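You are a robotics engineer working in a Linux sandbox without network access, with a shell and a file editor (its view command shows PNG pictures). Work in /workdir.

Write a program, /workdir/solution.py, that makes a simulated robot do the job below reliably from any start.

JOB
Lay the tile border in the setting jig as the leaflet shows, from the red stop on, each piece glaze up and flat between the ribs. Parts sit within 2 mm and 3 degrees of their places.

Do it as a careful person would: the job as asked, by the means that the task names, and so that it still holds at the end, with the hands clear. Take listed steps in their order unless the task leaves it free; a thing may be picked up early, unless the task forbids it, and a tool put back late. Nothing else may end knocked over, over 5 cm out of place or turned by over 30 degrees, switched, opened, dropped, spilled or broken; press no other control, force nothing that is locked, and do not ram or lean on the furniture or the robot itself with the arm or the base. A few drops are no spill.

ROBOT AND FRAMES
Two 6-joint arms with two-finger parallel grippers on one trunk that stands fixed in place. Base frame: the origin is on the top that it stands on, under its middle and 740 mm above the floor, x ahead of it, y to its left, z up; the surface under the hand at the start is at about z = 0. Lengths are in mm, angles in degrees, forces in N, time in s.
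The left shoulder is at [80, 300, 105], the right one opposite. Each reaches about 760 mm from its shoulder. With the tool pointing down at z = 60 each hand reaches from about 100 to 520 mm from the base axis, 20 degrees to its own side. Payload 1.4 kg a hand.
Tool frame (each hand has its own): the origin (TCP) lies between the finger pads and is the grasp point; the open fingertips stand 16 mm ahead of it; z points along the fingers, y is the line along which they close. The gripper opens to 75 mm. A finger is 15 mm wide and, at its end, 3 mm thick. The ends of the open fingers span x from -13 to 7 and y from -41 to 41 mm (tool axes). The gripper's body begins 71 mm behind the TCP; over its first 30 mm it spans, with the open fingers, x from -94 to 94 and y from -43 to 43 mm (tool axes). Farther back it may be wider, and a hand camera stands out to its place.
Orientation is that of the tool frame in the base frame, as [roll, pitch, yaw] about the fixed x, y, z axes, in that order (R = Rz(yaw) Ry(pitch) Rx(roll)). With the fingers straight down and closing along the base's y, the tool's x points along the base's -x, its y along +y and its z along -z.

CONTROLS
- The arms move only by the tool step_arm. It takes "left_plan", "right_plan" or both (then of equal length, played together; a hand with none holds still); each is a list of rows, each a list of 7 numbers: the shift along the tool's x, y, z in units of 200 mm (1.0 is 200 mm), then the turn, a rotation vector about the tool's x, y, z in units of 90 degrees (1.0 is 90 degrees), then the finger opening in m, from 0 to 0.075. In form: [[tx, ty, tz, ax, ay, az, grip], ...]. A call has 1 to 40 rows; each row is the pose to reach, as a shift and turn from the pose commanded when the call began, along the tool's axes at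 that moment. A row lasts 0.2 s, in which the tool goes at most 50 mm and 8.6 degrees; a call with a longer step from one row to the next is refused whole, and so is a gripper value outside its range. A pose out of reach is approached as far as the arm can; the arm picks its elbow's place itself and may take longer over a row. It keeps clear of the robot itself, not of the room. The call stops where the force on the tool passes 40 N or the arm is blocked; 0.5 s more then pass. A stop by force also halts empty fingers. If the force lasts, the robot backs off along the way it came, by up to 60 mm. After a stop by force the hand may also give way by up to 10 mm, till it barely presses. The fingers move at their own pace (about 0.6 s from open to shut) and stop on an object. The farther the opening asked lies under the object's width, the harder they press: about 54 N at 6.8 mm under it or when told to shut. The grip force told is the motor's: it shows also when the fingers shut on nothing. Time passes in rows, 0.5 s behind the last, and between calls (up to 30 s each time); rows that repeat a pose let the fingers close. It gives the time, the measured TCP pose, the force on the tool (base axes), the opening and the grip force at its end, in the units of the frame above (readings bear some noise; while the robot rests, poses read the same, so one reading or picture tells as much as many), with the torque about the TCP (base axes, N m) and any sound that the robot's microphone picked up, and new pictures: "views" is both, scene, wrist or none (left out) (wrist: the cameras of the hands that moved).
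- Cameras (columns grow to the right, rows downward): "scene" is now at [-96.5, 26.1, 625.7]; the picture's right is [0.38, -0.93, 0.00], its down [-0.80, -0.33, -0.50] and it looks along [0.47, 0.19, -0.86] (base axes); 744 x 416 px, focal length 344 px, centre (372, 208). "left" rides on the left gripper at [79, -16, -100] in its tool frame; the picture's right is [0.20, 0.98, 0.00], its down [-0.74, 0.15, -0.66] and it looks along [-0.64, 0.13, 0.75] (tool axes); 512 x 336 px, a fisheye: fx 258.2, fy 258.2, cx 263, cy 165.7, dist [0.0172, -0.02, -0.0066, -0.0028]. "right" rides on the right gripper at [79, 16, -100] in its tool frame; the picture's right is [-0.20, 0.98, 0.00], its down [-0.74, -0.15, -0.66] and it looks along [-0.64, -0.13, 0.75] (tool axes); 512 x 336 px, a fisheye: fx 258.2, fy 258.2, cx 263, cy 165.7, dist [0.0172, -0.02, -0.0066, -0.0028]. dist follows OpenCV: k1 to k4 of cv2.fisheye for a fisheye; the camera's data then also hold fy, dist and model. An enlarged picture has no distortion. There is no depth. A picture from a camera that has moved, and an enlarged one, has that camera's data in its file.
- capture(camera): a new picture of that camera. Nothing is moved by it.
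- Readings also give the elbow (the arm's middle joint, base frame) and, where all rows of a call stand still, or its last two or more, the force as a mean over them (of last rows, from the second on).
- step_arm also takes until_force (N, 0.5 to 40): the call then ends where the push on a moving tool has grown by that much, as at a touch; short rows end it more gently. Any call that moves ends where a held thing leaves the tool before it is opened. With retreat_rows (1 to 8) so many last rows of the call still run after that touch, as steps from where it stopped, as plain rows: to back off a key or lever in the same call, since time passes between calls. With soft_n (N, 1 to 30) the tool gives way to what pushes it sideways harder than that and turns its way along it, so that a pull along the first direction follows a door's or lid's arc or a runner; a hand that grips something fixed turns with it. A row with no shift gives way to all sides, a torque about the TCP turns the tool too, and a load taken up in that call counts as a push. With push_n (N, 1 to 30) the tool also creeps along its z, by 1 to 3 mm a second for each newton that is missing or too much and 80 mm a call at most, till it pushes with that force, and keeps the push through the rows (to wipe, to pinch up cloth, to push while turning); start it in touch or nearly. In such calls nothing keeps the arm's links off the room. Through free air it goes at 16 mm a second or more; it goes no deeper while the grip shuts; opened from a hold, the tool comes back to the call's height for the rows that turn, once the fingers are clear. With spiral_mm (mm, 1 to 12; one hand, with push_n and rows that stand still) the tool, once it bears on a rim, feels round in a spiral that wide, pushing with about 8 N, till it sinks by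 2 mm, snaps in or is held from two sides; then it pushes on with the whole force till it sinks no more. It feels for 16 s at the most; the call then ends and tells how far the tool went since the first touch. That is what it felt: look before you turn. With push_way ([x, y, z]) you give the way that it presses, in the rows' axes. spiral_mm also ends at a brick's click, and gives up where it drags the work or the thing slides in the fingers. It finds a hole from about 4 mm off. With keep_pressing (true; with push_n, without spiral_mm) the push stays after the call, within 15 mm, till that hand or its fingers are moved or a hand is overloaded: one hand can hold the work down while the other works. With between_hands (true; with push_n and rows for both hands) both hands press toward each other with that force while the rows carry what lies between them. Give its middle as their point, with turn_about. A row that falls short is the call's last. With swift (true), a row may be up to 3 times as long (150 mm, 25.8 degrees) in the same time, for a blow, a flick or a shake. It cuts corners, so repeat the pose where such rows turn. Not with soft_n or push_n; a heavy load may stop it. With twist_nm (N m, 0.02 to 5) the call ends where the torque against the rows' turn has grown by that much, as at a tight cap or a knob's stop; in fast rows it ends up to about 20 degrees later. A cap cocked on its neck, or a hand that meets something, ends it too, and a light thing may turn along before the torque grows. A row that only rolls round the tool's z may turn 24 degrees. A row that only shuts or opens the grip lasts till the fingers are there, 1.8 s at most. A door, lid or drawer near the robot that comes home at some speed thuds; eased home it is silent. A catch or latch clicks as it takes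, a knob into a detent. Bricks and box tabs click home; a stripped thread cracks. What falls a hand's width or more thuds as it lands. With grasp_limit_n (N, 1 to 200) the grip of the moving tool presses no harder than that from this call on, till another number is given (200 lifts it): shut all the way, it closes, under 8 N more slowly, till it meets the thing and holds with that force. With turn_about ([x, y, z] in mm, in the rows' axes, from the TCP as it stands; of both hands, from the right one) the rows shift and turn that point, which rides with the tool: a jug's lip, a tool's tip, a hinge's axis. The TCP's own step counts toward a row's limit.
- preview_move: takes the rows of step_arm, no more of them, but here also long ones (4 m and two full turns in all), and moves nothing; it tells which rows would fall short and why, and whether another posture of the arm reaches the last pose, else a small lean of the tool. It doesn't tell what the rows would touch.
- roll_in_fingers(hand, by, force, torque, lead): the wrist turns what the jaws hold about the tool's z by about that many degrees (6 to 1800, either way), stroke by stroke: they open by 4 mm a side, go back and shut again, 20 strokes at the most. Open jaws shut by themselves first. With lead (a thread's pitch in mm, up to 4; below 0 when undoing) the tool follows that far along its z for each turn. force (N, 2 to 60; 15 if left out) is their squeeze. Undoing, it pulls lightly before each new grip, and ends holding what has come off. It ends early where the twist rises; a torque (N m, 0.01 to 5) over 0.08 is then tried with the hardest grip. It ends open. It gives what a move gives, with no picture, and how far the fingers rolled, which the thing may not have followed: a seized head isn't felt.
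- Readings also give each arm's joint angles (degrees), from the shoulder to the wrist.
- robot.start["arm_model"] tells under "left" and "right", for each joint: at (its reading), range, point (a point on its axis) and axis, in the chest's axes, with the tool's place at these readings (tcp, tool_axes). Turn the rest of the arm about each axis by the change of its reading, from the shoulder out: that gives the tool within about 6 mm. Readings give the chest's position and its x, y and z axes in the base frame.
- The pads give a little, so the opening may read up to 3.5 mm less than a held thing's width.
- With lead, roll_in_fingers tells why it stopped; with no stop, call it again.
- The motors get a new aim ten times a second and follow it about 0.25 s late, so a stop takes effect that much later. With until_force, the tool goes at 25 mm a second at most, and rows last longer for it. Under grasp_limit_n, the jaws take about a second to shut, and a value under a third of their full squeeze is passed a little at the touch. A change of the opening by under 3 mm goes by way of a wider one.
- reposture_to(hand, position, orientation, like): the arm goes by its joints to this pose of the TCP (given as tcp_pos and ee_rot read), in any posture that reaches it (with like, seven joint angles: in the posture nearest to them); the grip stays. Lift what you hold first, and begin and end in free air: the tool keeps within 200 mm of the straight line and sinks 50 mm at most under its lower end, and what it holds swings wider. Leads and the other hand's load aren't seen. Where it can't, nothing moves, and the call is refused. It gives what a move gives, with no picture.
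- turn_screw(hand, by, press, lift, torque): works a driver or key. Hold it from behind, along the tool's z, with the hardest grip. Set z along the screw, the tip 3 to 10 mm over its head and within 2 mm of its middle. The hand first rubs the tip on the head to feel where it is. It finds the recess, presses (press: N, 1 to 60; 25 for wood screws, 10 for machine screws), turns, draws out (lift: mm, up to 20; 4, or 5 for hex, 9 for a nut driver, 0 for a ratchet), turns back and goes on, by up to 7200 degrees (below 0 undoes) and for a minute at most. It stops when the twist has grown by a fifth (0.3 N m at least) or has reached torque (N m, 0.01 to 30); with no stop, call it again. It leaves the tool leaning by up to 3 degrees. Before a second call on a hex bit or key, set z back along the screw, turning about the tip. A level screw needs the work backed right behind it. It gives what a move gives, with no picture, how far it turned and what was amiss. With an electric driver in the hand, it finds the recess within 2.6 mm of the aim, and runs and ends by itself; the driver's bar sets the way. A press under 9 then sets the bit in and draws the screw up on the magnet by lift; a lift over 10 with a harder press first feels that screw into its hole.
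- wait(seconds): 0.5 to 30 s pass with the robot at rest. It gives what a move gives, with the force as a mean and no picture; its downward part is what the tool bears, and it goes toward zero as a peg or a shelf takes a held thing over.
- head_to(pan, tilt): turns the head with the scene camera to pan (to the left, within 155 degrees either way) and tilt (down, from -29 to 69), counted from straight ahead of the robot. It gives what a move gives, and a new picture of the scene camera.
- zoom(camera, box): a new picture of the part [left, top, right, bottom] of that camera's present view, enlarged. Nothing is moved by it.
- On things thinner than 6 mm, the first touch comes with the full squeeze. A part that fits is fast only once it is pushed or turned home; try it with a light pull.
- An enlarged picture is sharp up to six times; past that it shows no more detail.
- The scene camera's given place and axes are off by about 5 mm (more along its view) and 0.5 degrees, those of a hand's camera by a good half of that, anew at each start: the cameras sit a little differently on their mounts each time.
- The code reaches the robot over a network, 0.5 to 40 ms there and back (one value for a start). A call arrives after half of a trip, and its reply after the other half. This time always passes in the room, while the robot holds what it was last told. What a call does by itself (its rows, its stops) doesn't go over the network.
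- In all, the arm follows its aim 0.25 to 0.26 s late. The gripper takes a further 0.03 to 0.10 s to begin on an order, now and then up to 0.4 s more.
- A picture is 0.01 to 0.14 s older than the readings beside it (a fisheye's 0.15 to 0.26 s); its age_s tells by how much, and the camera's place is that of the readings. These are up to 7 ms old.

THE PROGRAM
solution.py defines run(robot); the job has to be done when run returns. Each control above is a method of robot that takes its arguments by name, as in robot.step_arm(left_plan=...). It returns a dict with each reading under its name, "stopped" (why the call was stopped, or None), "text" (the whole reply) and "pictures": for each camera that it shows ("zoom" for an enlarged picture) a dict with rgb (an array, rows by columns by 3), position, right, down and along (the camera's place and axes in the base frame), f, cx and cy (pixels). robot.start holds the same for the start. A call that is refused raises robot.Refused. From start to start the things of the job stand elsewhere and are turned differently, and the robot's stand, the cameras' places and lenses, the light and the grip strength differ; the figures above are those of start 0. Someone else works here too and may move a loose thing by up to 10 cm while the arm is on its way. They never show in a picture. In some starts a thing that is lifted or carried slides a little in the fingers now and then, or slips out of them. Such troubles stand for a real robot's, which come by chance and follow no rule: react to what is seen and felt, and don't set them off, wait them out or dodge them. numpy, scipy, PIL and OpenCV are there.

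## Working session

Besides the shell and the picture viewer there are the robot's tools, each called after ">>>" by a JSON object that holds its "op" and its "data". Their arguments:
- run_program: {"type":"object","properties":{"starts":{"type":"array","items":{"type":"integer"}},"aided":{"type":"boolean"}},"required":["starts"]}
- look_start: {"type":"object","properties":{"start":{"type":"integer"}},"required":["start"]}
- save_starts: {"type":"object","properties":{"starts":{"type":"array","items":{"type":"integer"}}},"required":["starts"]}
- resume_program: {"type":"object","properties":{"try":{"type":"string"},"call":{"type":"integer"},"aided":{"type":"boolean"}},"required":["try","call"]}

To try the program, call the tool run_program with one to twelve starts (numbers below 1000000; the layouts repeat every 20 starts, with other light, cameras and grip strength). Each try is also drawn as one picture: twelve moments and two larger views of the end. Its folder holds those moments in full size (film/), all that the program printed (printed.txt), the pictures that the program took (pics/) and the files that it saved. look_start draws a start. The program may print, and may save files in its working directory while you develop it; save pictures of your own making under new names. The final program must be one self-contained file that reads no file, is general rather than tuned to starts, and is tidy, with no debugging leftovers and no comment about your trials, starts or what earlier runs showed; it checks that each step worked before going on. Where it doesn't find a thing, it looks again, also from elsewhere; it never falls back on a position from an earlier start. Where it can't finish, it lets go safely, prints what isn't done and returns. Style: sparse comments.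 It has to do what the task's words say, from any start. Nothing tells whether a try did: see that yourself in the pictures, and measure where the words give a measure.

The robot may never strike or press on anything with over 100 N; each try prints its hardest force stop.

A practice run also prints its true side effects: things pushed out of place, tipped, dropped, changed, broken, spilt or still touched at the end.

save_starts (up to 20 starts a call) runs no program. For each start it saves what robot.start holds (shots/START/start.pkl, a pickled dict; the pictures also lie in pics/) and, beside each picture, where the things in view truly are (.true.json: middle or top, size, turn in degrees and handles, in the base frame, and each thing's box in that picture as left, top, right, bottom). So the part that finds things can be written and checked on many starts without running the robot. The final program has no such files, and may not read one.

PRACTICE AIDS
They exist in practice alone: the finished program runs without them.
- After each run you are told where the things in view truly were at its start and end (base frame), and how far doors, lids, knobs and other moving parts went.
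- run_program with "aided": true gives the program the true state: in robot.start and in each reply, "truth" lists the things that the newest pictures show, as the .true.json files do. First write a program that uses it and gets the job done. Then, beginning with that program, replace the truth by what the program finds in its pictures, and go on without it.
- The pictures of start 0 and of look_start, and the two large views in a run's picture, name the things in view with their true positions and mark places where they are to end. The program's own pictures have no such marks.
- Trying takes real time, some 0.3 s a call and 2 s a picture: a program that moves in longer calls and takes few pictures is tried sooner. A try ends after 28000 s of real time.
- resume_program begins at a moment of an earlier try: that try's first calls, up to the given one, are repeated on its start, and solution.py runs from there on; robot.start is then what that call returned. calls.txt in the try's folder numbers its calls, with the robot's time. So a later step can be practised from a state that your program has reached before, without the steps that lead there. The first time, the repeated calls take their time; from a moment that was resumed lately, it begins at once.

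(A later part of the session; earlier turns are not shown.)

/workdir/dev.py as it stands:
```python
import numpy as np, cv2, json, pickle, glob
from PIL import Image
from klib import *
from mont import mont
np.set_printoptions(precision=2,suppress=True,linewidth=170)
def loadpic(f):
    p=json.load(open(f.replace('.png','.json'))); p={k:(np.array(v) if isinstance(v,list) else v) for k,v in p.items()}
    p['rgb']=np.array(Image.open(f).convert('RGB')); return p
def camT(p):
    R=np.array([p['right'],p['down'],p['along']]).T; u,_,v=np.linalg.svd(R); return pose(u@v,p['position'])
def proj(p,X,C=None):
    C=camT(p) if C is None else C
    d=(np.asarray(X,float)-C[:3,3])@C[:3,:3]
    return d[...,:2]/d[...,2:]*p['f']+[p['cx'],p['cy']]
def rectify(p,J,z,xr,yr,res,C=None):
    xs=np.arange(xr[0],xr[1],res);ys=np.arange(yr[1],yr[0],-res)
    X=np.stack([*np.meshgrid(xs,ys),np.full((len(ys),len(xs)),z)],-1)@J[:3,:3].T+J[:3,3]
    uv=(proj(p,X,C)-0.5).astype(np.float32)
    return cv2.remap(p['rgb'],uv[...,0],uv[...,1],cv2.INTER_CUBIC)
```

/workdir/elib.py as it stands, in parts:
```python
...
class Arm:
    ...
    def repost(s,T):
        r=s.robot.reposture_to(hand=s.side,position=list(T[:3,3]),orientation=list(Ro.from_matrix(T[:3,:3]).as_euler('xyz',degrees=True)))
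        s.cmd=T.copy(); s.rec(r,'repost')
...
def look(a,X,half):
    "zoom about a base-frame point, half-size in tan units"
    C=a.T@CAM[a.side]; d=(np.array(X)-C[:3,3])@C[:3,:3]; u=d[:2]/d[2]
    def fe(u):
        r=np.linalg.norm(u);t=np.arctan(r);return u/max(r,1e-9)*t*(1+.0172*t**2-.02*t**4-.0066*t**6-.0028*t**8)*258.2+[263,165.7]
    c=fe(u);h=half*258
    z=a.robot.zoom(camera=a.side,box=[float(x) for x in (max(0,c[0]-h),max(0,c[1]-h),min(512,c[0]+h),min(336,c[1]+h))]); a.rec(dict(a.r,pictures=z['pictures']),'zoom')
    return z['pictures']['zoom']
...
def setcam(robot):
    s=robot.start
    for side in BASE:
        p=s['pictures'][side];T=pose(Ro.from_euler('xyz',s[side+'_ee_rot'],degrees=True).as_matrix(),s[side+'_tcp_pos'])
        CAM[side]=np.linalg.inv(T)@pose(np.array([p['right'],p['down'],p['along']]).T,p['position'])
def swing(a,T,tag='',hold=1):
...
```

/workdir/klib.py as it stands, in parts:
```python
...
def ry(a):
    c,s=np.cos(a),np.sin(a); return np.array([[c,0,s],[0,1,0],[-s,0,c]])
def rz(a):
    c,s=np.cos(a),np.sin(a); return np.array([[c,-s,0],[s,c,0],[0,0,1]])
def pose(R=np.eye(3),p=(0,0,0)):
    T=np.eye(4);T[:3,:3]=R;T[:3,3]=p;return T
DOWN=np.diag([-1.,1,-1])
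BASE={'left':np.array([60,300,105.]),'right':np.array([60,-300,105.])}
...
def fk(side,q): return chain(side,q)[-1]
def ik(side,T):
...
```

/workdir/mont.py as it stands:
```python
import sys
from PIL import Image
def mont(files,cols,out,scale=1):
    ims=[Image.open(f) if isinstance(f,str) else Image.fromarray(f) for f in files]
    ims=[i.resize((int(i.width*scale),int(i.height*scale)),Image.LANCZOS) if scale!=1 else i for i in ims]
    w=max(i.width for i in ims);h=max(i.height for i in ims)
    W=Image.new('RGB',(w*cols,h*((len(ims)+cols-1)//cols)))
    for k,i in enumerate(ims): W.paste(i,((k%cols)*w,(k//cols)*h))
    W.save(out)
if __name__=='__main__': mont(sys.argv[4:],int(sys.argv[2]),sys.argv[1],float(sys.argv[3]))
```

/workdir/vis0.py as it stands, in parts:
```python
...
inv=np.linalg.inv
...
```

View /workdir/v/a.png

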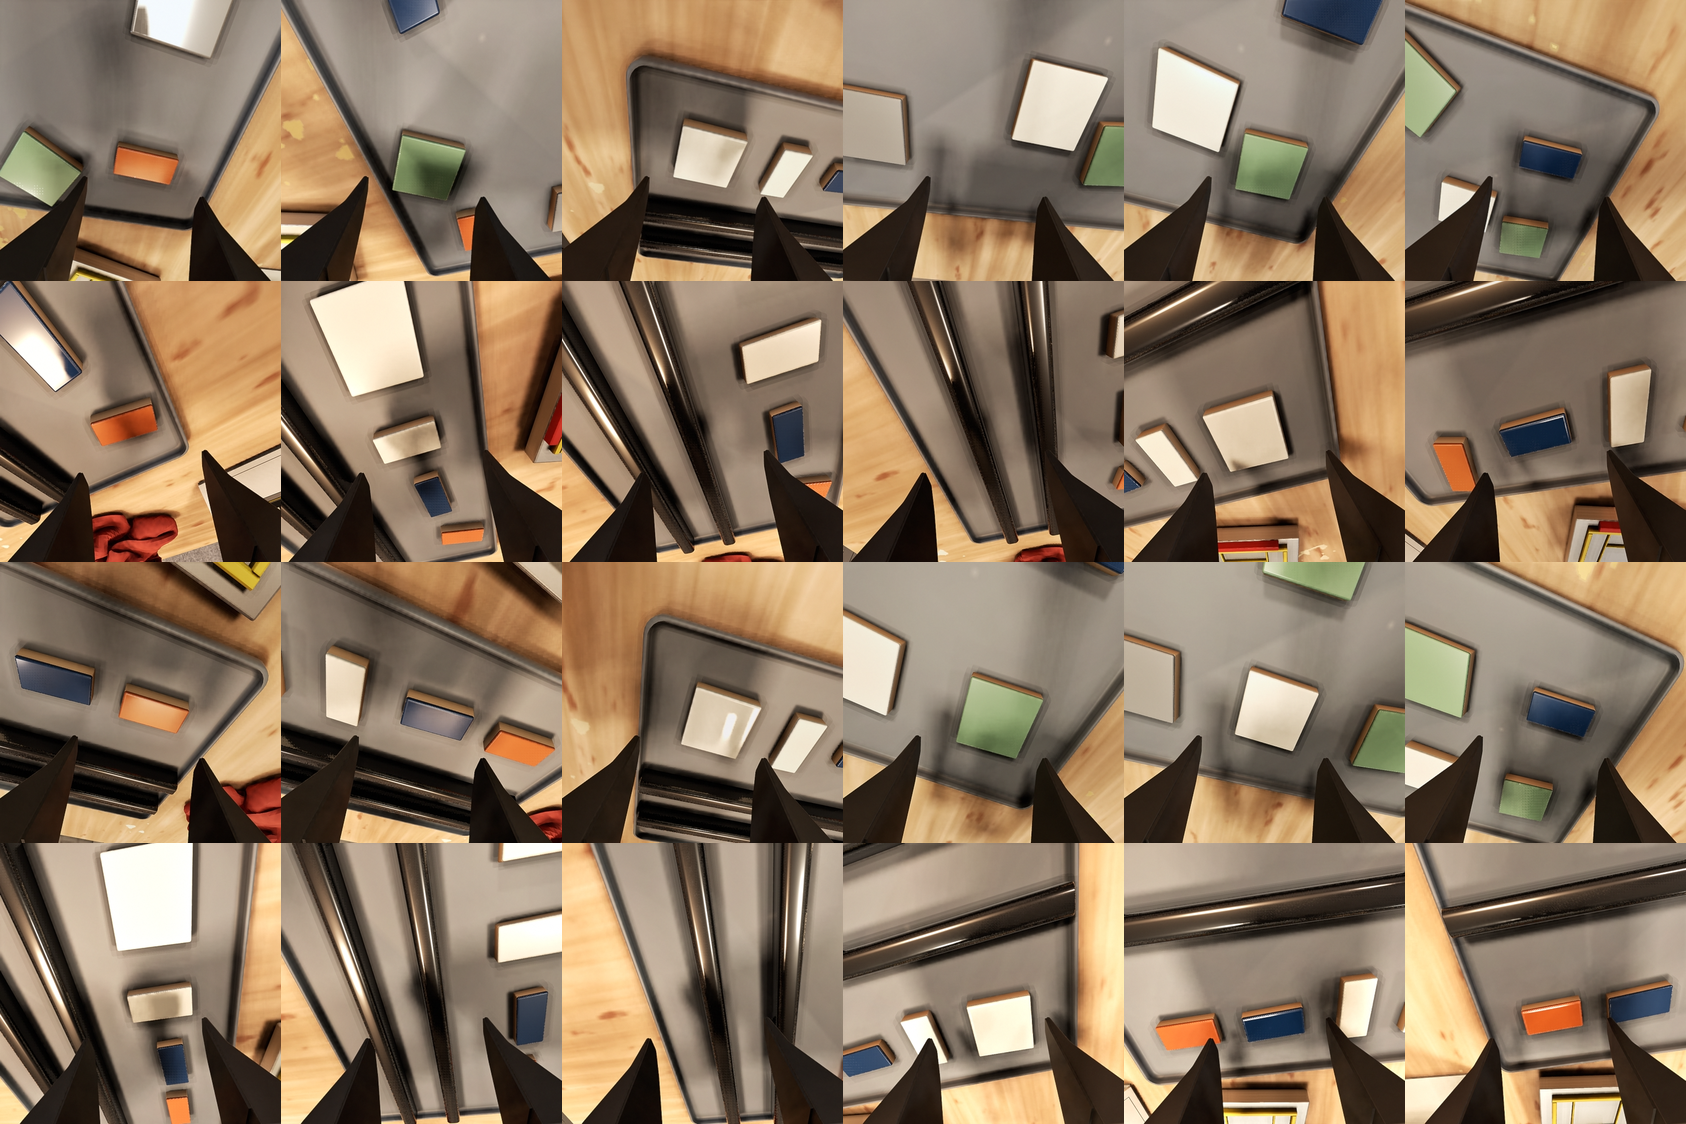

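```bash
cd /workdir; cat > exp5.py <<'E'
def szoom(robot,p,X,f):
    d=np.array(X)-p['position'];u=p['cx']+p['f']*d@p['right']/(d@p['along']);v=p['cy']+p['f']*d@p['down']/(d@p['along'])
    k=p['f']/f; z=robot.zoom(camera='scene',box=[float(x) for x in (u-372*k,v-208*k,u+372*k,v+208*k)]); return z['pictures']['zoom']
def run(robot):
    setcam(robot)
    b=Arm(robot,'right'); b.repost(pose(DOWN,(400,-297,120)))
    a=Arm(robot,'left'); a.repost(pose(DOWN,(390,297,120)))
    swing(a,pose(rz(np.pi/2)@ry(-.0)@DOWN,(150,100,140)))
    p=robot.head_to(pan=25,tilt=62)['pictures']['scene']
    szoom(robot,p,(150,100,140),2000)
    swing(b,pose(rz(1.2)@ry(-.9)@DOWN,(140,-60,110)))
    look(b,(150,100,140),.25)
    a.grip=20; swing(a,a.cmd,hold=4); look(b,(150,100,140),.25)
    swing(b,pose(DOWN,(300,-250,120)))
    swing(b,pose(ry(-.5)@DOWN,(140,-131,70))); look(b,(115,-131,15),.15)
    swing(b,pose(ry(-.6)@DOWN,(190,-158,62))); look(b,(115,-131,15),.15)
    swing(b,pose(DOWN,(300,-250,120)))
    swing(b,pose(rz(1.57)@ry(-.5)@DOWN,(125,-170,65))); look(b,(125,-185,15),.15)
    swing(b,pose(rz(1.57)@ry(-.5)@DOWN,(171,-50,65))); look(b,(171,-54,10),.25)
    swing(b,pose(DOWN,(300,-300,120)))
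    p=robot.head_to(pan=-35,tilt=65)['pictures']['scene']
    szoom(robot,p,(115,-158,15),2100)
E
cat klib.py elib.py exp5.py > solution.py
```

```text
(no output)
```

>>> {"op": "run_program", "data": {"starts": [0]}}

```text
start 0: the program crashed; ended at 42 s after 20 calls; force stops 0; side effects: none; picture: runs/008_start0/film.png
truly, at the start (base frame, mm): setting jig middle [270.0, 210.0, 16.0], turned -90.0 degrees; blue narrow tile middle [176.0, 543.0, 10.0], turned 31.0 degrees; white square tile middle [271.0, 617.0, 10.0], turned -117.0 degrees; orange narrow tile middle [371.0, -56.0, 10.0], turned -89.0 degrees; green square tile middle [179.0, 635.0, 10.0], turned 26.0 degrees; orange narrow tile middle [366.0, 526.0, 10.0], turned -92.0 degrees; white square tile middle [171.0, -54.0, 10.0], turned -94.0 degrees; blue narrow tile middle [301.0, -54.0, 10.0], turned -87.0 degrees; green square tile middle [271.0, 531.0, 10.0], turned -91.0 degrees; black pencil liner middle [269.0, -131.0, 15.0], turned -1.0 degrees; black pencil liner middle [268.0, -185.0, 15.0], turned -1.0 degrees; tile border leaflet middle [590.0, 255.0, 133.0], turned -91.0 degrees; red t-shirt middle [570.0, -181.0, 34.0]; grey trim tray middle [270.0, -119.0, 7.0], turned -91.0 degrees; white narrow tile middle [237.0, -58.0, 10.0], turned -1.0 degrees; grey tile tray middle [271.0, 581.0, 7.0], turned -90.0 degrees
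truly, at the end (base frame, mm): setting jig middle [270.0, 210.0, 16.0], turned -90.0 degrees; white square tile middle [271.0, 617.0, 10.0], turned -117.0 degrees; orange narrow tile middle [371.0, -56.0, 10.0], turned -89.0 degrees; orange narrow tile middle [366.0, 526.0, 10.0], turned -92.0 degrees; white square tile middle [171.0, -54.0, 10.0], turned -94.0 degrees; blue narrow tile middle [301.0, -54.0, 10.0], turned -87.0 degrees; green square tile middle [271.0, 531.0, 10.0], turned -91.0 degrees; black pencil liner middle [269.0, -131.0, 15.0], turned -1.0 degrees; black pencil liner middle [268.0, -185.0, 15.0], turned -1.0 degrees; grey trim tray middle [270.0, -119.0, 7.0], turned -91.0 degrees; white narrow tile middle [237.0, -58.0, 10.0], turned -1.0 degrees; red t-shirt middle [570.0, -181.0, 34.0]; tile border leaflet middle [590.0, 255.0, 133.0], turned -91.0 degrees
Traceback (most recent call last):
  File "solution.py", line 102, in run
    swing(b,pose(ry(-.6)@DOWN,(190,-158,62))); look(b,(115,-131,15),.15)
                                               ~~~~^^^^^^^^^^^^^^^^^^^^^
  File "solution.py", line 67, in look
    z=a.robot.zoom(camera=a.side,box=[float(x) for x in (max(0,c[0]-h),max(0,c[1]-h),min(512,c[0]+h),min(336,c[1]+h))]); a.rec(dict(a.r,pictures=z['pictures']),'zoom')
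Refused: -7.099016015365599 is not a number from 0 to 336
```

```bash
cd /workdir; python3 -c "
from dev import *
ims=[loadpic(f)['rgb'] for f in sorted(glob.glob('runs/008_start0/pics/*zoom.png'))]
ims=[(255*(i[:,116:628]/255.)**.7).astype('uint8') if i.shape[1]>600 else (255*(i/255.)**.7).astype('uint8') for i in ims]
mont(ims,4,'v/a.png',.85)"
```

```text
(no output)
```

View /workdir/v/a.png

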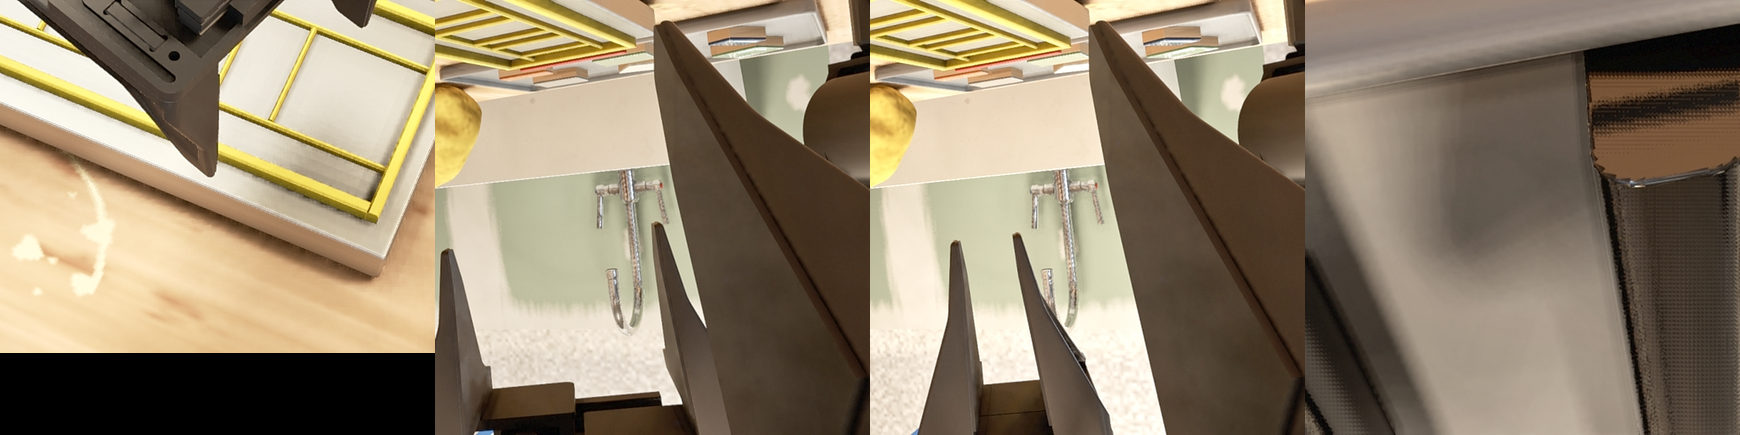

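```bash
cd /workdir; python3 - <<'E'
s=open('exp5.py').read()
i=s.index("    swing(a,pose(rz(np.pi/2)")
s=s[:i]+'''    swing(a,pose(rz(-.3)@DOWN,(150,110,110)))
    swing(b,pose(rz(1.2)@ry(-.9)@DOWN,(110,-60,90)))
    look(b,(150,75,110),.2)
    swing(b,pose(DOWN,(300,-250,120)))
    swing(b,pose(ry(-.3)@DOWN,(80,-140,55))); look(b,(115,-131,15),.15)
    swing(b,pose(ry(-.1)@DOWN,(90,-150,50))); look(b,(115,-131,15),.15)
    swing(b,pose(DOWN,(300,-250,120)))
    swing(b,pose(rz(1.57)@ry(-.4)@DOWN,(125,-230,60))); look(b,(125,-185,15),.15)
    swing(b,pose(rz(1.57)@ry(-.4)@DOWN,(171,-90,65))); look(b,(171,-54,10),.25)
    swing(b,pose(DOWN,(300,-300,120)))
    p=robot.head_to(pan=-35,tilt=65)['pictures']['scene']
    szoom(robot,p,(115,-158,15),2100)
'''
open('exp5.py','w').write(s)
E
cat klib.py elib.py exp5.py > solution.py
```

```text
(no output)
```

>>> {"op": "run_program", "data": {"starts": [0], "aided": true}}

```text
start 0: the program ran to its end; ended at 62 s after 26 calls; force stops 0; side effects: none; picture: runs/009_start0/film.png
truly, at the start (base frame, mm): setting jig middle [270.0, 210.0, 16.0], turned -90.0 degrees; blue narrow tile middle [176.0, 543.0, 10.0], turned 31.0 degrees; white square tile middle [271.0, 617.0, 10.0], turned -117.0 degrees; orange narrow tile middle [371.0, -56.0, 10.0], turned -89.0 degrees; green square tile middle [179.0, 635.0, 10.0], turned 26.0 degrees; orange narrow tile middle [366.0, 526.0, 10.0], turned -92.0 degrees; white square tile middle [171.0, -54.0, 10.0], turned -94.0 degrees; blue narrow tile middle [301.0, -54.0, 10.0], turned -87.0 degrees; green square tile middle [271.0, 531.0, 10.0], turned -91.0 degrees; black pencil liner middle [269.0, -131.0, 15.0], turned -1.0 degrees;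 black pencil liner middle [268.0, -185.0, 15.0], turned -1.0 degrees; tile border leaflet middle [590.0, 255.0, 133.0], turned -91.0 degrees; red t-shirt middle [570.0, -181.0, 34.0]; grey trim tray middle [270.0, -119.0, 7.0], turned -91.0 degrees; white narrow tile middle [237.0, -58.0, 10.0], turned -1.0 degrees; grey tile tray middle [271.0, 581.0, 7.0], turned -90.0 degrees
truly, at the end (base frame, mm): setting jig middle [270.0, 210.0, 16.0], turned -90.0 degrees; white square tile middle [271.0, 617.0, 10.0], turned -117.0 degrees; orange narrow tile middle [371.0, -56.0, 10.0], turned -89.0 degrees; orange narrow tile middle [366.0, 526.0, 10.0], turned -92.0 degrees; white square tile middle [171.0, -54.0, 10.0], turned -94.0 degrees; blue narrow tile middle [301.0, -54.0, 10.0], turned -87.0 degrees; green square tile middle [271.0, 531.0, 10.0], turned -91.0 degrees; black pencil liner middle [269.0, -131.0, 15.0], turned -1.0 degrees; black pencil liner middle [268.0, -185.0, 15.0], turned -1.0 degrees; white narrow tile middle [237.0, -58.0, 10.0], turned -1.0 degrees; grey trim tray middle [270.0, -119.0, 7.0], turned -91.0 degrees; red t-shirt middle [570.0, -181.0, 34.0]
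```

```bash
cd /workdir; python3 -c "
from dev import *
ims=[loadpic(f)['rgb'] for f in sorted(glob.glob('runs/009_start0/pics/*zoom.png'))]
ims=[(255*(i[:,116:628]/255.)**.7).astype('uint8') if i.shape[1]>600 else (255*(i/255.)**.7).astype('uint8') for i in ims]
mont(ims,3,'v/a.png',1)"
```

```text
(no output)
```

View /workdir/v/a.png

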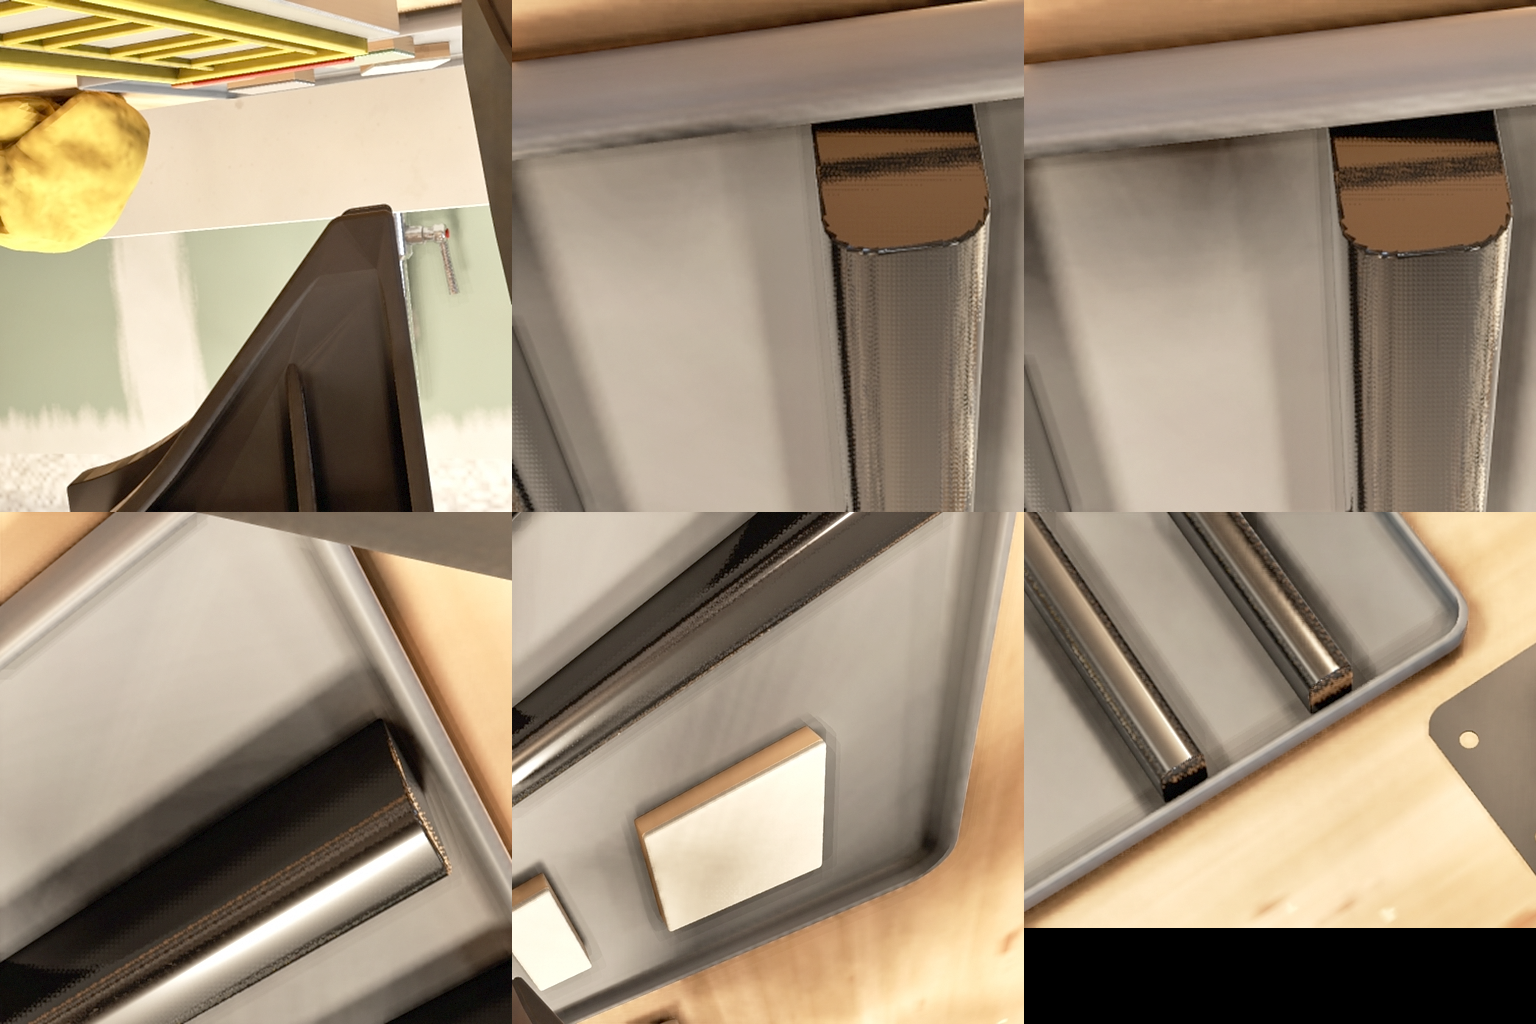

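```bash
cd /workdir
python3 -c "
from vis0 import *
for s in (0,1,10,13,6):
  L=pickle.load(open(f'runs/007_start{s}/exp.pkl','rb'))
  for side in BASE:
    S=[l for l in L[1:] if l['side']==side and l['tag'] in('jig','piece')]
    E=np.array([np.r_[np.degrees(ik(side,l['T'])-ik(side,l['cmd'])),l['T'][:3,3]-l['cmd'][:3,3],l['r'][side+'_ft_force']] for l in S])
    print(s,side[0],'mean',E.mean(0).round(1),'sd',E.std(0).round(2))
"
cat > tips.py <<'E'
from vis0 import *
def undist(p,u):
    k=np.array(p['dist'],float);K=np.array([[p['f'],0,p['cx']],[0,p['fy'],p['cy']],[0,0,1]])
    return cv2.fisheye.undistortPoints(np.array(u,float).reshape(-1,1,2),K,k).reshape(-1,2)
ims=[]
for s in (0,1,10,13,6):
  for l in pickle.load(open(f'runs/007_start{s}/exp.pkl','rb')):
    if l['tag']=='fingers':
        p=l['r']['pictures']['zoom'];C=inv(l['T'])@camT(p);o=l['r'][l['side']+'_opening']
        for sg in(-1,1):
            u=proj(p,[0,sg*(o/2+1.5),16],C); im=cv2.getRectSubPix(p['rgb'],(61,61),tuple(u-.5)); ims.append(cv2.resize((255*(im/255.)**.6).astype('uint8'),None,fx=3,fy=3,interpolation=cv2.INTER_CUBIC)); cv2.circle(ims[-1],(91,91),2,(0,0,255),-1)
print(p['f'])
mont(ims,8,'v/a.png')
E
python3 tips.py
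```

```text
0 l mean [-0.  -0.1  0.2 -0.1 -0.  -0.1 -0.2 -0.1 -0.4 -0.1  0.  -0.2] sd [0.2  0.3  0.38 0.24 0.2  0.2  0.68 0.93 0.92 1.14 1.3  0.87]
0 r mean [ 0.  -0.1  0.3 -0.2  0.  -0.1 -0.1 -0.  -0.2  0.3 -0.1 -0.1] sd [0.2  0.36 0.42 0.35 0.17 0.16 0.87 0.88 1.06 1.92 3.15 0.75]
1 l mean [-0.   0.   0.1 -0.   0.  -0.1 -0.1  0.1 -0.1 -0.3 -0.  -0.1] sd [0.15 0.31 0.23 0.17 0.19 0.15 0.81 0.5  1.06 1.83 1.23 0.9 ]
1 r mean [-0.   0.1  0.  -0.   0.  -0.1  0.2 -0.1 -0.3  0.1  0.6  0. ] sd [0.1  0.32 0.44 0.31 0.2  0.22 0.5  0.59 1.56 2.06 2.44 0.8 ]
10 l mean [-0.  -0.1  0.2 -0.   0.  -0.  -0.3  0.1 -0.1 -0.2  0.9 -0.2] sd [0.17 0.44 0.76 0.43 0.22 0.14 1.09 1.03 1.63 2.43 1.79 0.84]
10 r mean [ 0.1  0.   0.1 -0.  -0.1 -0.2 -0.2 -0.2 -0.6 -0.3 -0.5 -0.2] sd [0.11 0.33 0.41 0.21 0.25 0.17 1.09 0.42 1.17 2.67 2.51 1.16]
13 l mean [ 0.1 -0.  -0.   0.  -0.  -0.1  0.1  0.4  0.1  0.1  0.1  0.1] sd [0.19 0.23 0.23 0.2  0.24 0.18 0.73 0.51 0.93 0.86 0.91 0.65]
13 r mean [ 0.   0.1 -0.   0.  -0.1 -0.1  0.3 -0.3 -0.4  0.1  0.2 -0. ] sd [0.17 0.39 0.44 0.3  0.2  0.22 0.68 0.71 1.46 1.26 2.47 1.02]
6 l mean [-0.1  0.1 -0.1  0.1  0.   0.  -0.1 -0.4  0.   0.3  0.2 -0.2] sd [0.17 0.53 0.54 0.38 0.09 0.2  0.62 1.02 1.94 1.33 1.14 0.33]
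6 r mean [-0.  -0.   0.  -0.   0.  -0.1 -0.1  0.2  0.  -0.   0.4 -0. ] sd [0.19 0.4  0.63 0.4  0.26 0.22 1.3  0.82 1.28 1.86 2.02 0.86]
610.3
```

View /workdir/v/a.png

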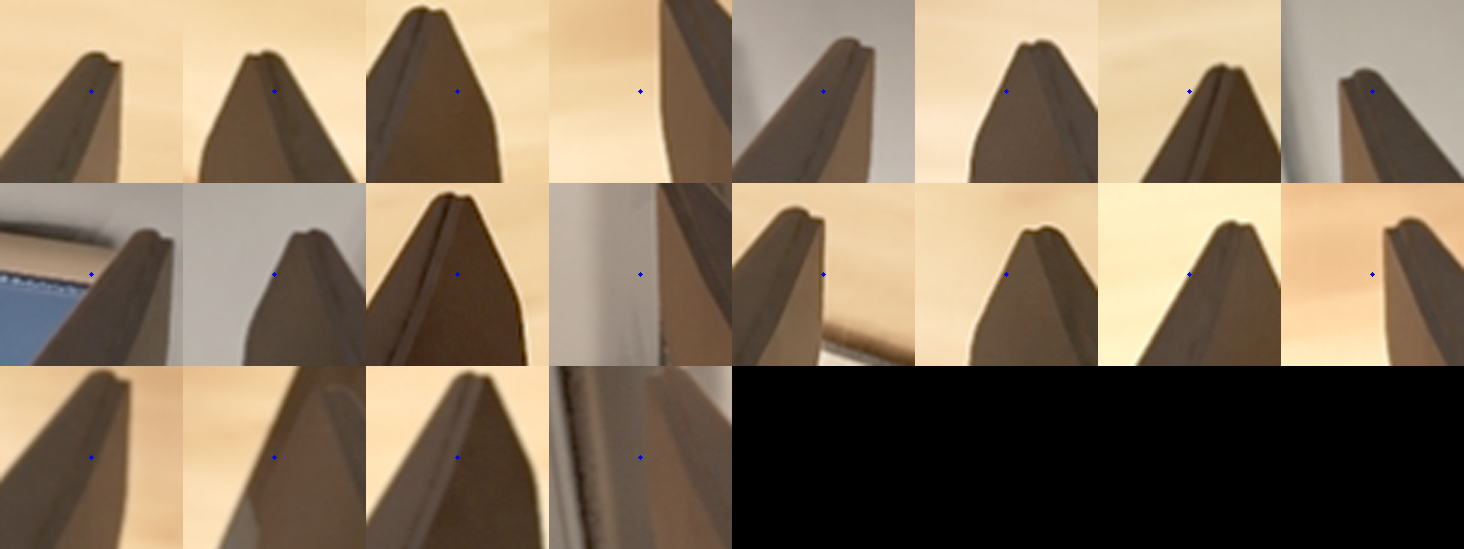

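```bash
cd /workdir; cat > exp6.py <<'E'
def szoom(robot,p,X,f):
    d=np.array(X)-p['position'];u=p['cx']+p['f']*d@p['right']/(d@p['along']);v=p['cy']+p['f']*d@p['down']/(d@p['along'])
    k=p['f']/f; u=np.clip(u,372*k,744-372*k);v=np.clip(v,208*k,416-208*k)
    z=robot.zoom(camera='scene',box=[float(np.clip(x,0,m)) for x,m in zip((u-372*k,v-208*k,u+372*k,v+208*k),(744,416)*2)]); return z['pictures']['zoom']
def run(robot):
    for side,sg in (('left',1),('right',-1)):
        a=Arm(robot,side); a.repost(pose(DOWN,robot.start[side+'_tcp_pos']))
        T=fk(side,np.radians([sg*120,12,0,-22,0,0])); print(T[:3,3]); swing(a,T)
    P=[]
    for y in (520,170,-170,-520):
        X=np.array([330,y,10.]); az=np.degrees(np.arctan2(y,330+0)); 
        p=robot.head_to(pan=float(az*.9),tilt=float(np.degrees(np.arctan2(625,np.hypot(330,y)+85))))['pictures']['scene']
        P.append((p,szoom(robot,p,X,720)))
    p=robot.head_to(pan=0,tilt=40)['pictures']['scene']
    jig=[t for t in robot.start['truth'] if 'jig' in t['name']][0]
    P.append((p,szoom(robot,p,(jig['centre'][0]+260,jig['centre'][1]-40,110),1000)))
    pickle.dump((robot.start['truth'],P),open('exp.pkl','wb'))
E
cat klib.py elib.py exp6.py > solution.py
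```

```text
(no output)
```

>>> {"op": "run_program", "data": {"starts": [2,6,10,12,13,16,19], "aided": true}}

```text
start 2: the program ran to its end; ended at 21 s after 16 calls; force stops 0; side effects: none; picture: runs/010_start2/film.png
truly, at the start (base frame, mm): setting jig middle [323.0, 105.0, 16.0], turned 23.0 degrees; blue narrow tile middle [228.0, 469.0, 10.0], turned -89.0 degrees; white square tile middle [327.0, 566.0, 10.0], turned -96.0 degrees; orange narrow tile middle [412.0, -97.0, 10.0], turned -7.0 degrees; green square tile middle [244.0, 585.0, 10.0], turned -145.0 degrees; orange narrow tile middle [437.0, 462.0, 10.0], turned 115.0 degrees; white square tile middle [216.0, -95.0, 10.0], turned -97.0 degrees; blue narrow tile middle [346.0, -101.0, 10.0], turned -90.0 degrees; green square tile middle [306.0, 492.0, 10.0], turned 38.0 degrees; black pencil liner middle [311.0, -176.0, 15.0], turned -4.0 degrees; black pencil liner middle [307.0, -230.0, 15.0], turned -4.0 degrees; grey trim tray middle [312.0, -164.0, 7.0], turned -94.0 degrees; grey tile tray middle [325.0, 521.0, 7.0], turned -92.0 degrees; red t-shirt middle [620.0, -231.0, 34.0]; white narrow tile middle [282.0, -102.0, 10.0], turned -4.0 degrees; grey square tile middle [422.0, 563.0, 10.0], turned -95.0 degrees
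truly, at the end (base frame, mm): setting jig middle [323.0, 105.0, 16.0], turned 23.0 degrees; blue narrow tile middle [228.0, 469.0, 10.0], turned -89.0 degrees; white square tile middle [327.0, 566.0, 10.0], turned -96.0 degrees; orange narrow tile middle [412.0, -97.0, 10.0], turned -7.0 degrees; green square tile middle [244.0, 585.0, 10.0], turned -145.0 degrees; orange narrow tile middle [437.0, 462.0, 10.0], turned 115.0 degrees; white square tile middle [216.0, -95.0, 10.0], turned -97.0 degrees; blue narrow tile middle [346.0, -101.0, 10.0], turned -90.0 degrees; green square tile middle [306.0, 492.0, 10.0], turned 38.0 degrees; black pencil liner middle [311.0, -176.0, 15.0], turned -4.0 degrees; black pencil liner middle [307.0, -230.0, 15.0], turned -4.0 degrees
[-102.70283298  581.80957326  126.69163552]
[-102.70283298 -581.80957326  126.69163552]

start 6: the program ran to its end; ended at 21 s after 16 calls; force stops 0; side effects: none; picture: runs/010_start6/film.png
truly, at the start (base frame, mm): setting jig middle [370.0, -280.0, 16.0], turned 167.0 degrees; blue narrow tile middle [249.0, 36.0, 10.0], turned -90.0 degrees; white square tile middle [333.0, 156.0, 10.0], turned 49.0 degrees; orange narrow tile middle [449.0, -476.0, 10.0], turned 20.0 degrees; green square tile middle [254.0, 136.0, 10.0], turned -88.0 degrees; orange narrow tile middle [424.0, 23.0, 10.0], turned 33.0 degrees; white square tile middle [260.0, -493.0, 10.0], turned -88.0 degrees; blue narrow tile middle [389.0, -477.0, 10.0], turned -81.0 degrees; green square tile middle [334.0, 31.0, 10.0], turned 0.0 degrees; black pencil liner middle [367.0, -557.0, 15.0], turned 5.0 degrees; black pencil liner middle [372.0, -611.0, 15.0], turned 5.0 degrees;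 grey square tile middle [443.0, 127.0, 10.0], turned -96.0 degrees; white narrow tile middle [326.0, -489.0, 10.0], turned 5.0 degrees; grey trim tray middle [366.0, -545.0, 7.0], turned -85.0 degrees; grey tile tray middle [346.0, 86.0, 7.0], turned -93.0 degrees; yellow t-shirt middle [660.0, 151.0, 34.0]
truly, at the end (base frame, mm): setting jig middle [370.0, -280.0, 16.0], turned 167.0 degrees; blue narrow tile middle [249.0, 36.0, 10.0], turned -90.0 degrees; white square tile middle [333.0, 156.0, 10.0], turned 49.0 degrees; orange narrow tile middle [449.0, -476.0, 10.0], turned 20.0 degrees; green square tile middle [254.0, 136.0, 10.0], turned -88.0 degrees; orange narrow tile middle [424.0, 23.0, 10.0], turned 33.0 degrees; white square tile middle [260.0, -493.0, 10.0], turned -88.0 degrees; blue narrow tile middle [389.0, -477.0, 10.0], turned -81.0 degrees; green square tile middle [334.0, 31.0, 10.0], turned 0.0 degrees; black pencil liner middle [367.0, -557.0, 15.0], turned 5.0 degrees; black pencil liner middle [372.0, -611.0, 15.0], turned 5.0 degrees; white narrow tile middle [326.0, -489.0, 10.0], turned 5.0 degrees
[-102.70283298  581.80957326  126.69163552]
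[-102.70283298 -581.80957326  126.69163552]

start 10: the program ran to its end; ended at 21 s after 16 calls; force stops 0; side effects: none; picture: runs/010_start10/film.png
truly, at the start (base frame, mm): setting jig middle [387.0, 175.0, 16.0], turned 70.0 degrees; blue narrow tile middle [251.0, 471.0, 10.0], turned -86.0 degrees; white square tile middle [349.0, 594.0, 10.0], turned 84.0 degrees; orange narrow tile middle [470.0, -83.0, 10.0], turned 164.0 degrees; green square tile middle [248.0, 571.0, 10.0], turned -84.0 degrees; orange narrow tile middle [441.0, 475.0, 10.0], turned -91.0 degrees; white square tile middle [268.0, -83.0, 10.0], turned -98.0 degrees; blue narrow tile middle [398.0, -92.0, 10.0], turned -91.0 degrees; green square tile middle [359.0, 452.0, 10.0], turned -31.0 degrees; black pencil liner middle [361.0, -166.0, 15.0], turned -5.0 degrees; black pencil liner middle [356.0, -220.0, 15.0], turned -5.0 degrees; grey trim tray middle [362.0, -154.0, 7.0], turned -95.0 degrees; grey tile tray middle [345.0, 528.0, 7.0], turned -89.0 degrees; white narrow tile middle [334.0, -91.0, 10.0], turned -5.0 degrees; red t-shirt middle [670.0, -231.0, 34.0]; grey square tile middle [438.0, 575.0, 10.0], turned -92.0 degrees
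truly, at the end (base frame, mm): setting jig middle [387.0, 175.0, 16.0], turned 70.0 degrees; blue narrow tile middle [251.0, 471.0, 10.0], turned -86.0 degrees; white square tile middle [349.0, 594.0, 10.0], turned 84.0 degrees; orange narrow tile middle [470.0, -83.0, 10.0], turned 164.0 degrees; green square tile middle [248.0, 571.0, 10.0], turned -84.0 degrees; orange narrow tile middle [441.0, 475.0, 10.0], turned -91.0 degrees; white square tile middle [268.0, -83.0, 10.0], turned -98.0 degrees; blue narrow tile middle [398.0, -92.0, 10.0], turned -91.0 degrees; green square tile middle [359.0, 452.0, 10.0], turned -31.0 degrees; black pencil liner middle [361.0, -166.0, 15.0], turned -5.0 degrees; black pencil liner middle [356.0, -220.0, 15.0], turned -5.0 degrees
[-102.70283298  581.80957326  126.69163552]
[-102.70283298 -581.80957326  126.69163552]

start 12: the program ran to its end; ended at 21 s after 16 calls; force stops 0; side effects: none; picture: runs/010_start12/film.png
truly, at the start (base frame, mm): setting jig middle [358.0, 181.0, 16.0], turned 160.0 degrees; blue narrow tile middle [252.0, 450.0, 10.0], turned -102.0 degrees; white square tile middle [375.0, 534.0, 10.0], turned -42.0 degrees; orange narrow tile middle [463.0, -97.0, 10.0], turned -87.0 degrees; green square tile middle [278.0, 546.0, 10.0], turned -100.0 degrees; orange narrow tile middle [435.0, 400.0, 10.0], turned -107.0 degrees; white square tile middle [263.0, -102.0, 10.0], turned -92.0 degrees; blue narrow tile middle [391.0, -115.0, 10.0], turned -73.0 degrees; green square tile middle [361.0, 426.0, 10.0], turned 128.0 degrees; black pencil liner middle [364.0, -175.0, 15.0], turned 1.0 degrees; black pencil liner middle [363.0, -328.0, 11.0], turned 177.0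 degrees; grey trim tray middle [363.0, -163.0, 7.0], turned -89.0 degrees; white narrow tile middle [329.0, -104.0, 10.0], turned 1.0 degrees; grey tile tray middle [358.0, 478.0, 7.0], turned -105.0 degrees; red t-shirt middle [670.0, -231.0, 34.0]; grey square tile middle [461.0, 496.0, 10.0], turned -108.0 degrees
truly, at the end (base frame, mm): setting jig middle [358.0, 181.0, 16.0], turned 160.0 degrees; blue narrow tile middle [252.0, 450.0, 10.0], turned -102.0 degrees; white square tile middle [375.0, 534.0, 10.0], turned -42.0 degrees; orange narrow tile middle [463.0, -97.0, 10.0], turned -87.0 degrees; green square tile middle [278.0, 546.0, 10.0], turned -100.0 degrees; orange narrow tile middle [435.0, 400.0, 10.0], turned -107.0 degrees; white square tile middle [263.0, -102.0, 10.0], turned -92.0 degrees; blue narrow tile middle [391.0, -115.0, 10.0], turned -73.0 degrees; green square tile middle [361.0, 426.0, 10.0], turned 128.0 degrees; black pencil liner middle [364.0, -175.0, 15.0], turned 1.0 degrees; black pencil liner middle [363.0, -328.0, 11.0], turned 177.0 degrees
[-102.70283298  581.80957326  126.69163552]
[-102.70283298 -581.80957326  126.69163552]

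start 13: the program ran to its end; ended at 21 s after 16 calls; force stops 0; side effects: none; picture: runs/010_start13/film.png
truly, at the start (base frame, mm): setting jig middle [270.0, 210.0, 16.0], turned -90.0 degrees; blue narrow tile middle [183.0, 498.0, 10.0], turned -86.0 degrees; white square tile middle [276.0, 600.0, 10.0], turned -93.0 degrees; orange narrow tile middle [375.0, -50.0, 10.0], turned -88.0 degrees; green square tile middle [181.0, 598.0, 10.0], turned -84.0 degrees; orange narrow tile middle [373.0, 501.0, 10.0], turned -91.0 degrees; white square tile middle [175.0, -53.0, 10.0], turned -93.0 degrees; blue narrow tile middle [305.0, -50.0, 10.0], turned -86.0 degrees; green square tile middle [278.0, 505.0, 10.0], turned -90.0 degrees; black pencil liner middle [275.0, -127.0, 15.0], turned 0.0 degrees; black pencil liner middle [275.0, -181.0, 15.0], turned 0.0 degrees; tile border leaflet middle [572.0, 211.0, 133.0], turned -94.0 degrees; red t-shirt middle [570.0, -181.0, 34.0]; grey trim tray middle [275.0, -115.0, 7.0], turned -90.0 degrees; grey tile tray middle [277.0, 555.0, 7.0], turned -89.0 degrees; white narrow tile middle [241.0, -55.0, 10.0], turned 0.0 degrees
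truly, at the end (base frame, mm): setting jig middle [270.0, 210.0, 16.0], turned -90.0 degrees; blue narrow tile middle [183.0, 498.0, 10.0], turned -86.0 degrees; white square tile middle [276.0, 600.0, 10.0], turned -93.0 degrees; orange narrow tile middle [375.0, -50.0, 10.0], turned -88.0 degrees; green square tile middle [181.0, 598.0, 10.0], turned -84.0 degrees; orange narrow tile middle [373.0, 501.0, 10.0], turned -91.0 degrees; white square tile middle [175.0, -53.0, 10.0], turned -93.0 degrees; blue narrow tile middle [305.0, -50.0, 10.0], turned -86.0 degrees; green square tile middle [278.0, 505.0, 10.0], turned -90.0 degrees; black pencil liner middle [275.0, -127.0, 15.0], turned 0.0 degrees; black pencil liner middle [275.0, -181.0, 15.0], turned 0.0 degrees; grey tile tray middle [277.0, 555.0, 7.0], turned -89.0 degrees
[-102.70283298  581.80957326  126.69163552]
[-102.70283298 -581.80957326  126.69163552]

start 16: the program ran to its end; ended at 22 s after 16 calls; force stops 0; side effects: none; picture: runs/010_start16/film.png
truly, at the start (base frame, mm): setting jig middle [320.0, 210.0, 16.0], turned -90.0 degrees; blue narrow tile middle [224.0, 509.0, 10.0], turned -92.0 degrees; white square tile middle [338.0, 620.0, 10.0], turned -131.0 degrees; orange narrow tile middle [425.0, -50.0, 10.0], turned -88.0 degrees; green square tile middle [216.0, 616.0, 10.0], turned -139.0 degrees; orange narrow tile middle [413.0, 491.0, 10.0], turned -97.0 degrees; white square tile middle [225.0, -53.0, 10.0], turned -93.0 degrees; blue narrow tile middle [355.0, -50.0, 10.0], turned -86.0 degrees; green square tile middle [309.0, 498.0, 10.0], turned -73.0 degrees; black pencil liner middle [325.0, -127.0, 15.0], turned 0.0 degrees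; black pencil liner middle [325.0, -181.0, 15.0], turned 0.0 degrees; grey trim tray middle [325.0, -115.0, 7.0], turned -90.0 degrees; tile border leaflet middle [637.0, 205.0, 133.0], turned -91.0 degrees; red t-shirt middle [620.0, -181.0, 34.0]; white narrow tile middle [291.0, -55.0, 10.0], turned 0.0 degrees; grey tile tray middle [323.0, 555.0, 7.0], turned -95.0 degrees
truly, at the end (base frame, mm): setting jig middle [320.0, 210.0, 16.0], turned -90.0 degrees; blue narrow tile middle [224.0, 509.0, 10.0], turned -92.0 degrees; white square tile middle [338.0, 620.0, 10.0], turned -131.0 degrees; orange narrow tile middle [425.0, -50.0, 10.0], turned -88.0 degrees; green square tile middle [216.0, 616.0, 10.0], turned -139.0 degrees; orange narrow tile middle [413.0, 491.0, 10.0], turned -97.0 degrees; white square tile middle [225.0, -53.0, 10.0], turned -93.0 degrees; blue narrow tile middle [355.0, -50.0, 10.0], turned -86.0 degrees; green square tile middle [309.0, 498.0, 10.0], turned -73.0 degrees; black pencil liner middle [325.0, -127.0, 15.0], turned 0.0 degrees; black pencil liner middle [325.0, -181.0, 15.0], turned 0.0 degrees; grey tile tray middle [323.0, 555.0, 7.0], turned -95.0 degrees
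[-102.70283298  581.80957326  126.69163552]
[-102.70283298 -581.80957326  126.69163552]

start 19: the program ran to its end; ended at 22 s after 16 calls; force stops 0; side effects: none; picture: runs/010_start19/film.png
truly, at the start (base frame, mm): setting jig middle [326.0, 82.0, 16.0], turned -1.0 degrees; blue narrow tile middle [198.0, 395.0, 10.0], turned -96.0 degrees; white square tile middle [307.0, 480.0, 10.0], turned -103.0 degrees; orange narrow tile middle [429.0, -118.0, 10.0], turned -85.0 degrees; green square tile middle [213.0, 494.0, 10.0], turned -94.0 degrees; orange narrow tile middle [385.0, 382.0, 10.0], turned 52.0 degrees; white square tile middle [229.0, -132.0, 10.0], turned -90.0 degrees; blue narrow tile middle [359.0, -122.0, 10.0], turned -83.0 degrees; green square tile middle [308.0, 401.0, 10.0], turned 37.0 degrees; black pencil liner middle [333.0, -201.0, 15.0], turned 3.0 degrees; black pencil liner middle [313.0, -409.0, 11.0], turned -20.0 degrees; grey trim tray middle [333.0, -189.0, 7.0], turned -87.0 degrees; grey square tile middle [401.0, 466.0, 10.0], turned -102.0 degrees; grey tile tray middle [300.0, 435.0, 7.0], turned -99.0 degrees; white narrow tile middle [295.0, -131.0, 10.0], turned 3.0 degrees; red t-shirt middle [620.0, -281.0, 34.0]
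truly, at the end (base frame, mm): setting jig middle [326.0, 82.0, 16.0], turned -1.0 degrees; blue narrow tile middle [198.0, 395.0, 10.0], turned -96.0 degrees; white square tile middle [307.0, 480.0, 10.0], turned -103.0 degrees; orange narrow tile middle [429.0, -118.0, 10.0], turned -85.0 degrees; green square tile middle [213.0, 494.0, 10.0], turned -94.0 degrees; orange narrow tile middle [385.0, 382.0, 10.0], turned 52.0 degrees; white square tile middle [229.0, -132.0, 10.0], turned -90.0 degrees; blue narrow tile middle [359.0, -122.0, 10.0], turned -83.0 degrees; green square tile middle [308.0, 401.0, 10.0], turned 37.0 degrees; black pencil liner middle [333.0, -201.0, 15.0], turned 3.0 degrees; black pencil liner middle [313.0, -409.0, 11.0], turned -20.0 degrees; grey tile tray middle [300.0, 435.0, 7.0], turned -99.0 degrees
[-102.70283298  581.80957326  126.69163552]
[-102.70283298 -581.80957326  126.69163552]
```

```bash
cd /workdir; python3 -c "
from dev import *
ims=[]
for s in (2, 6, 10, 12, 13, 16, 19):
    t,P=pickle.load(open(f'runs/010_start{s}/exp.pkl','rb')); ims+=[z['rgb'] for p,z in P]
mont(ims,5,'v/a.png',.48)"
```

```text
(no output)
```

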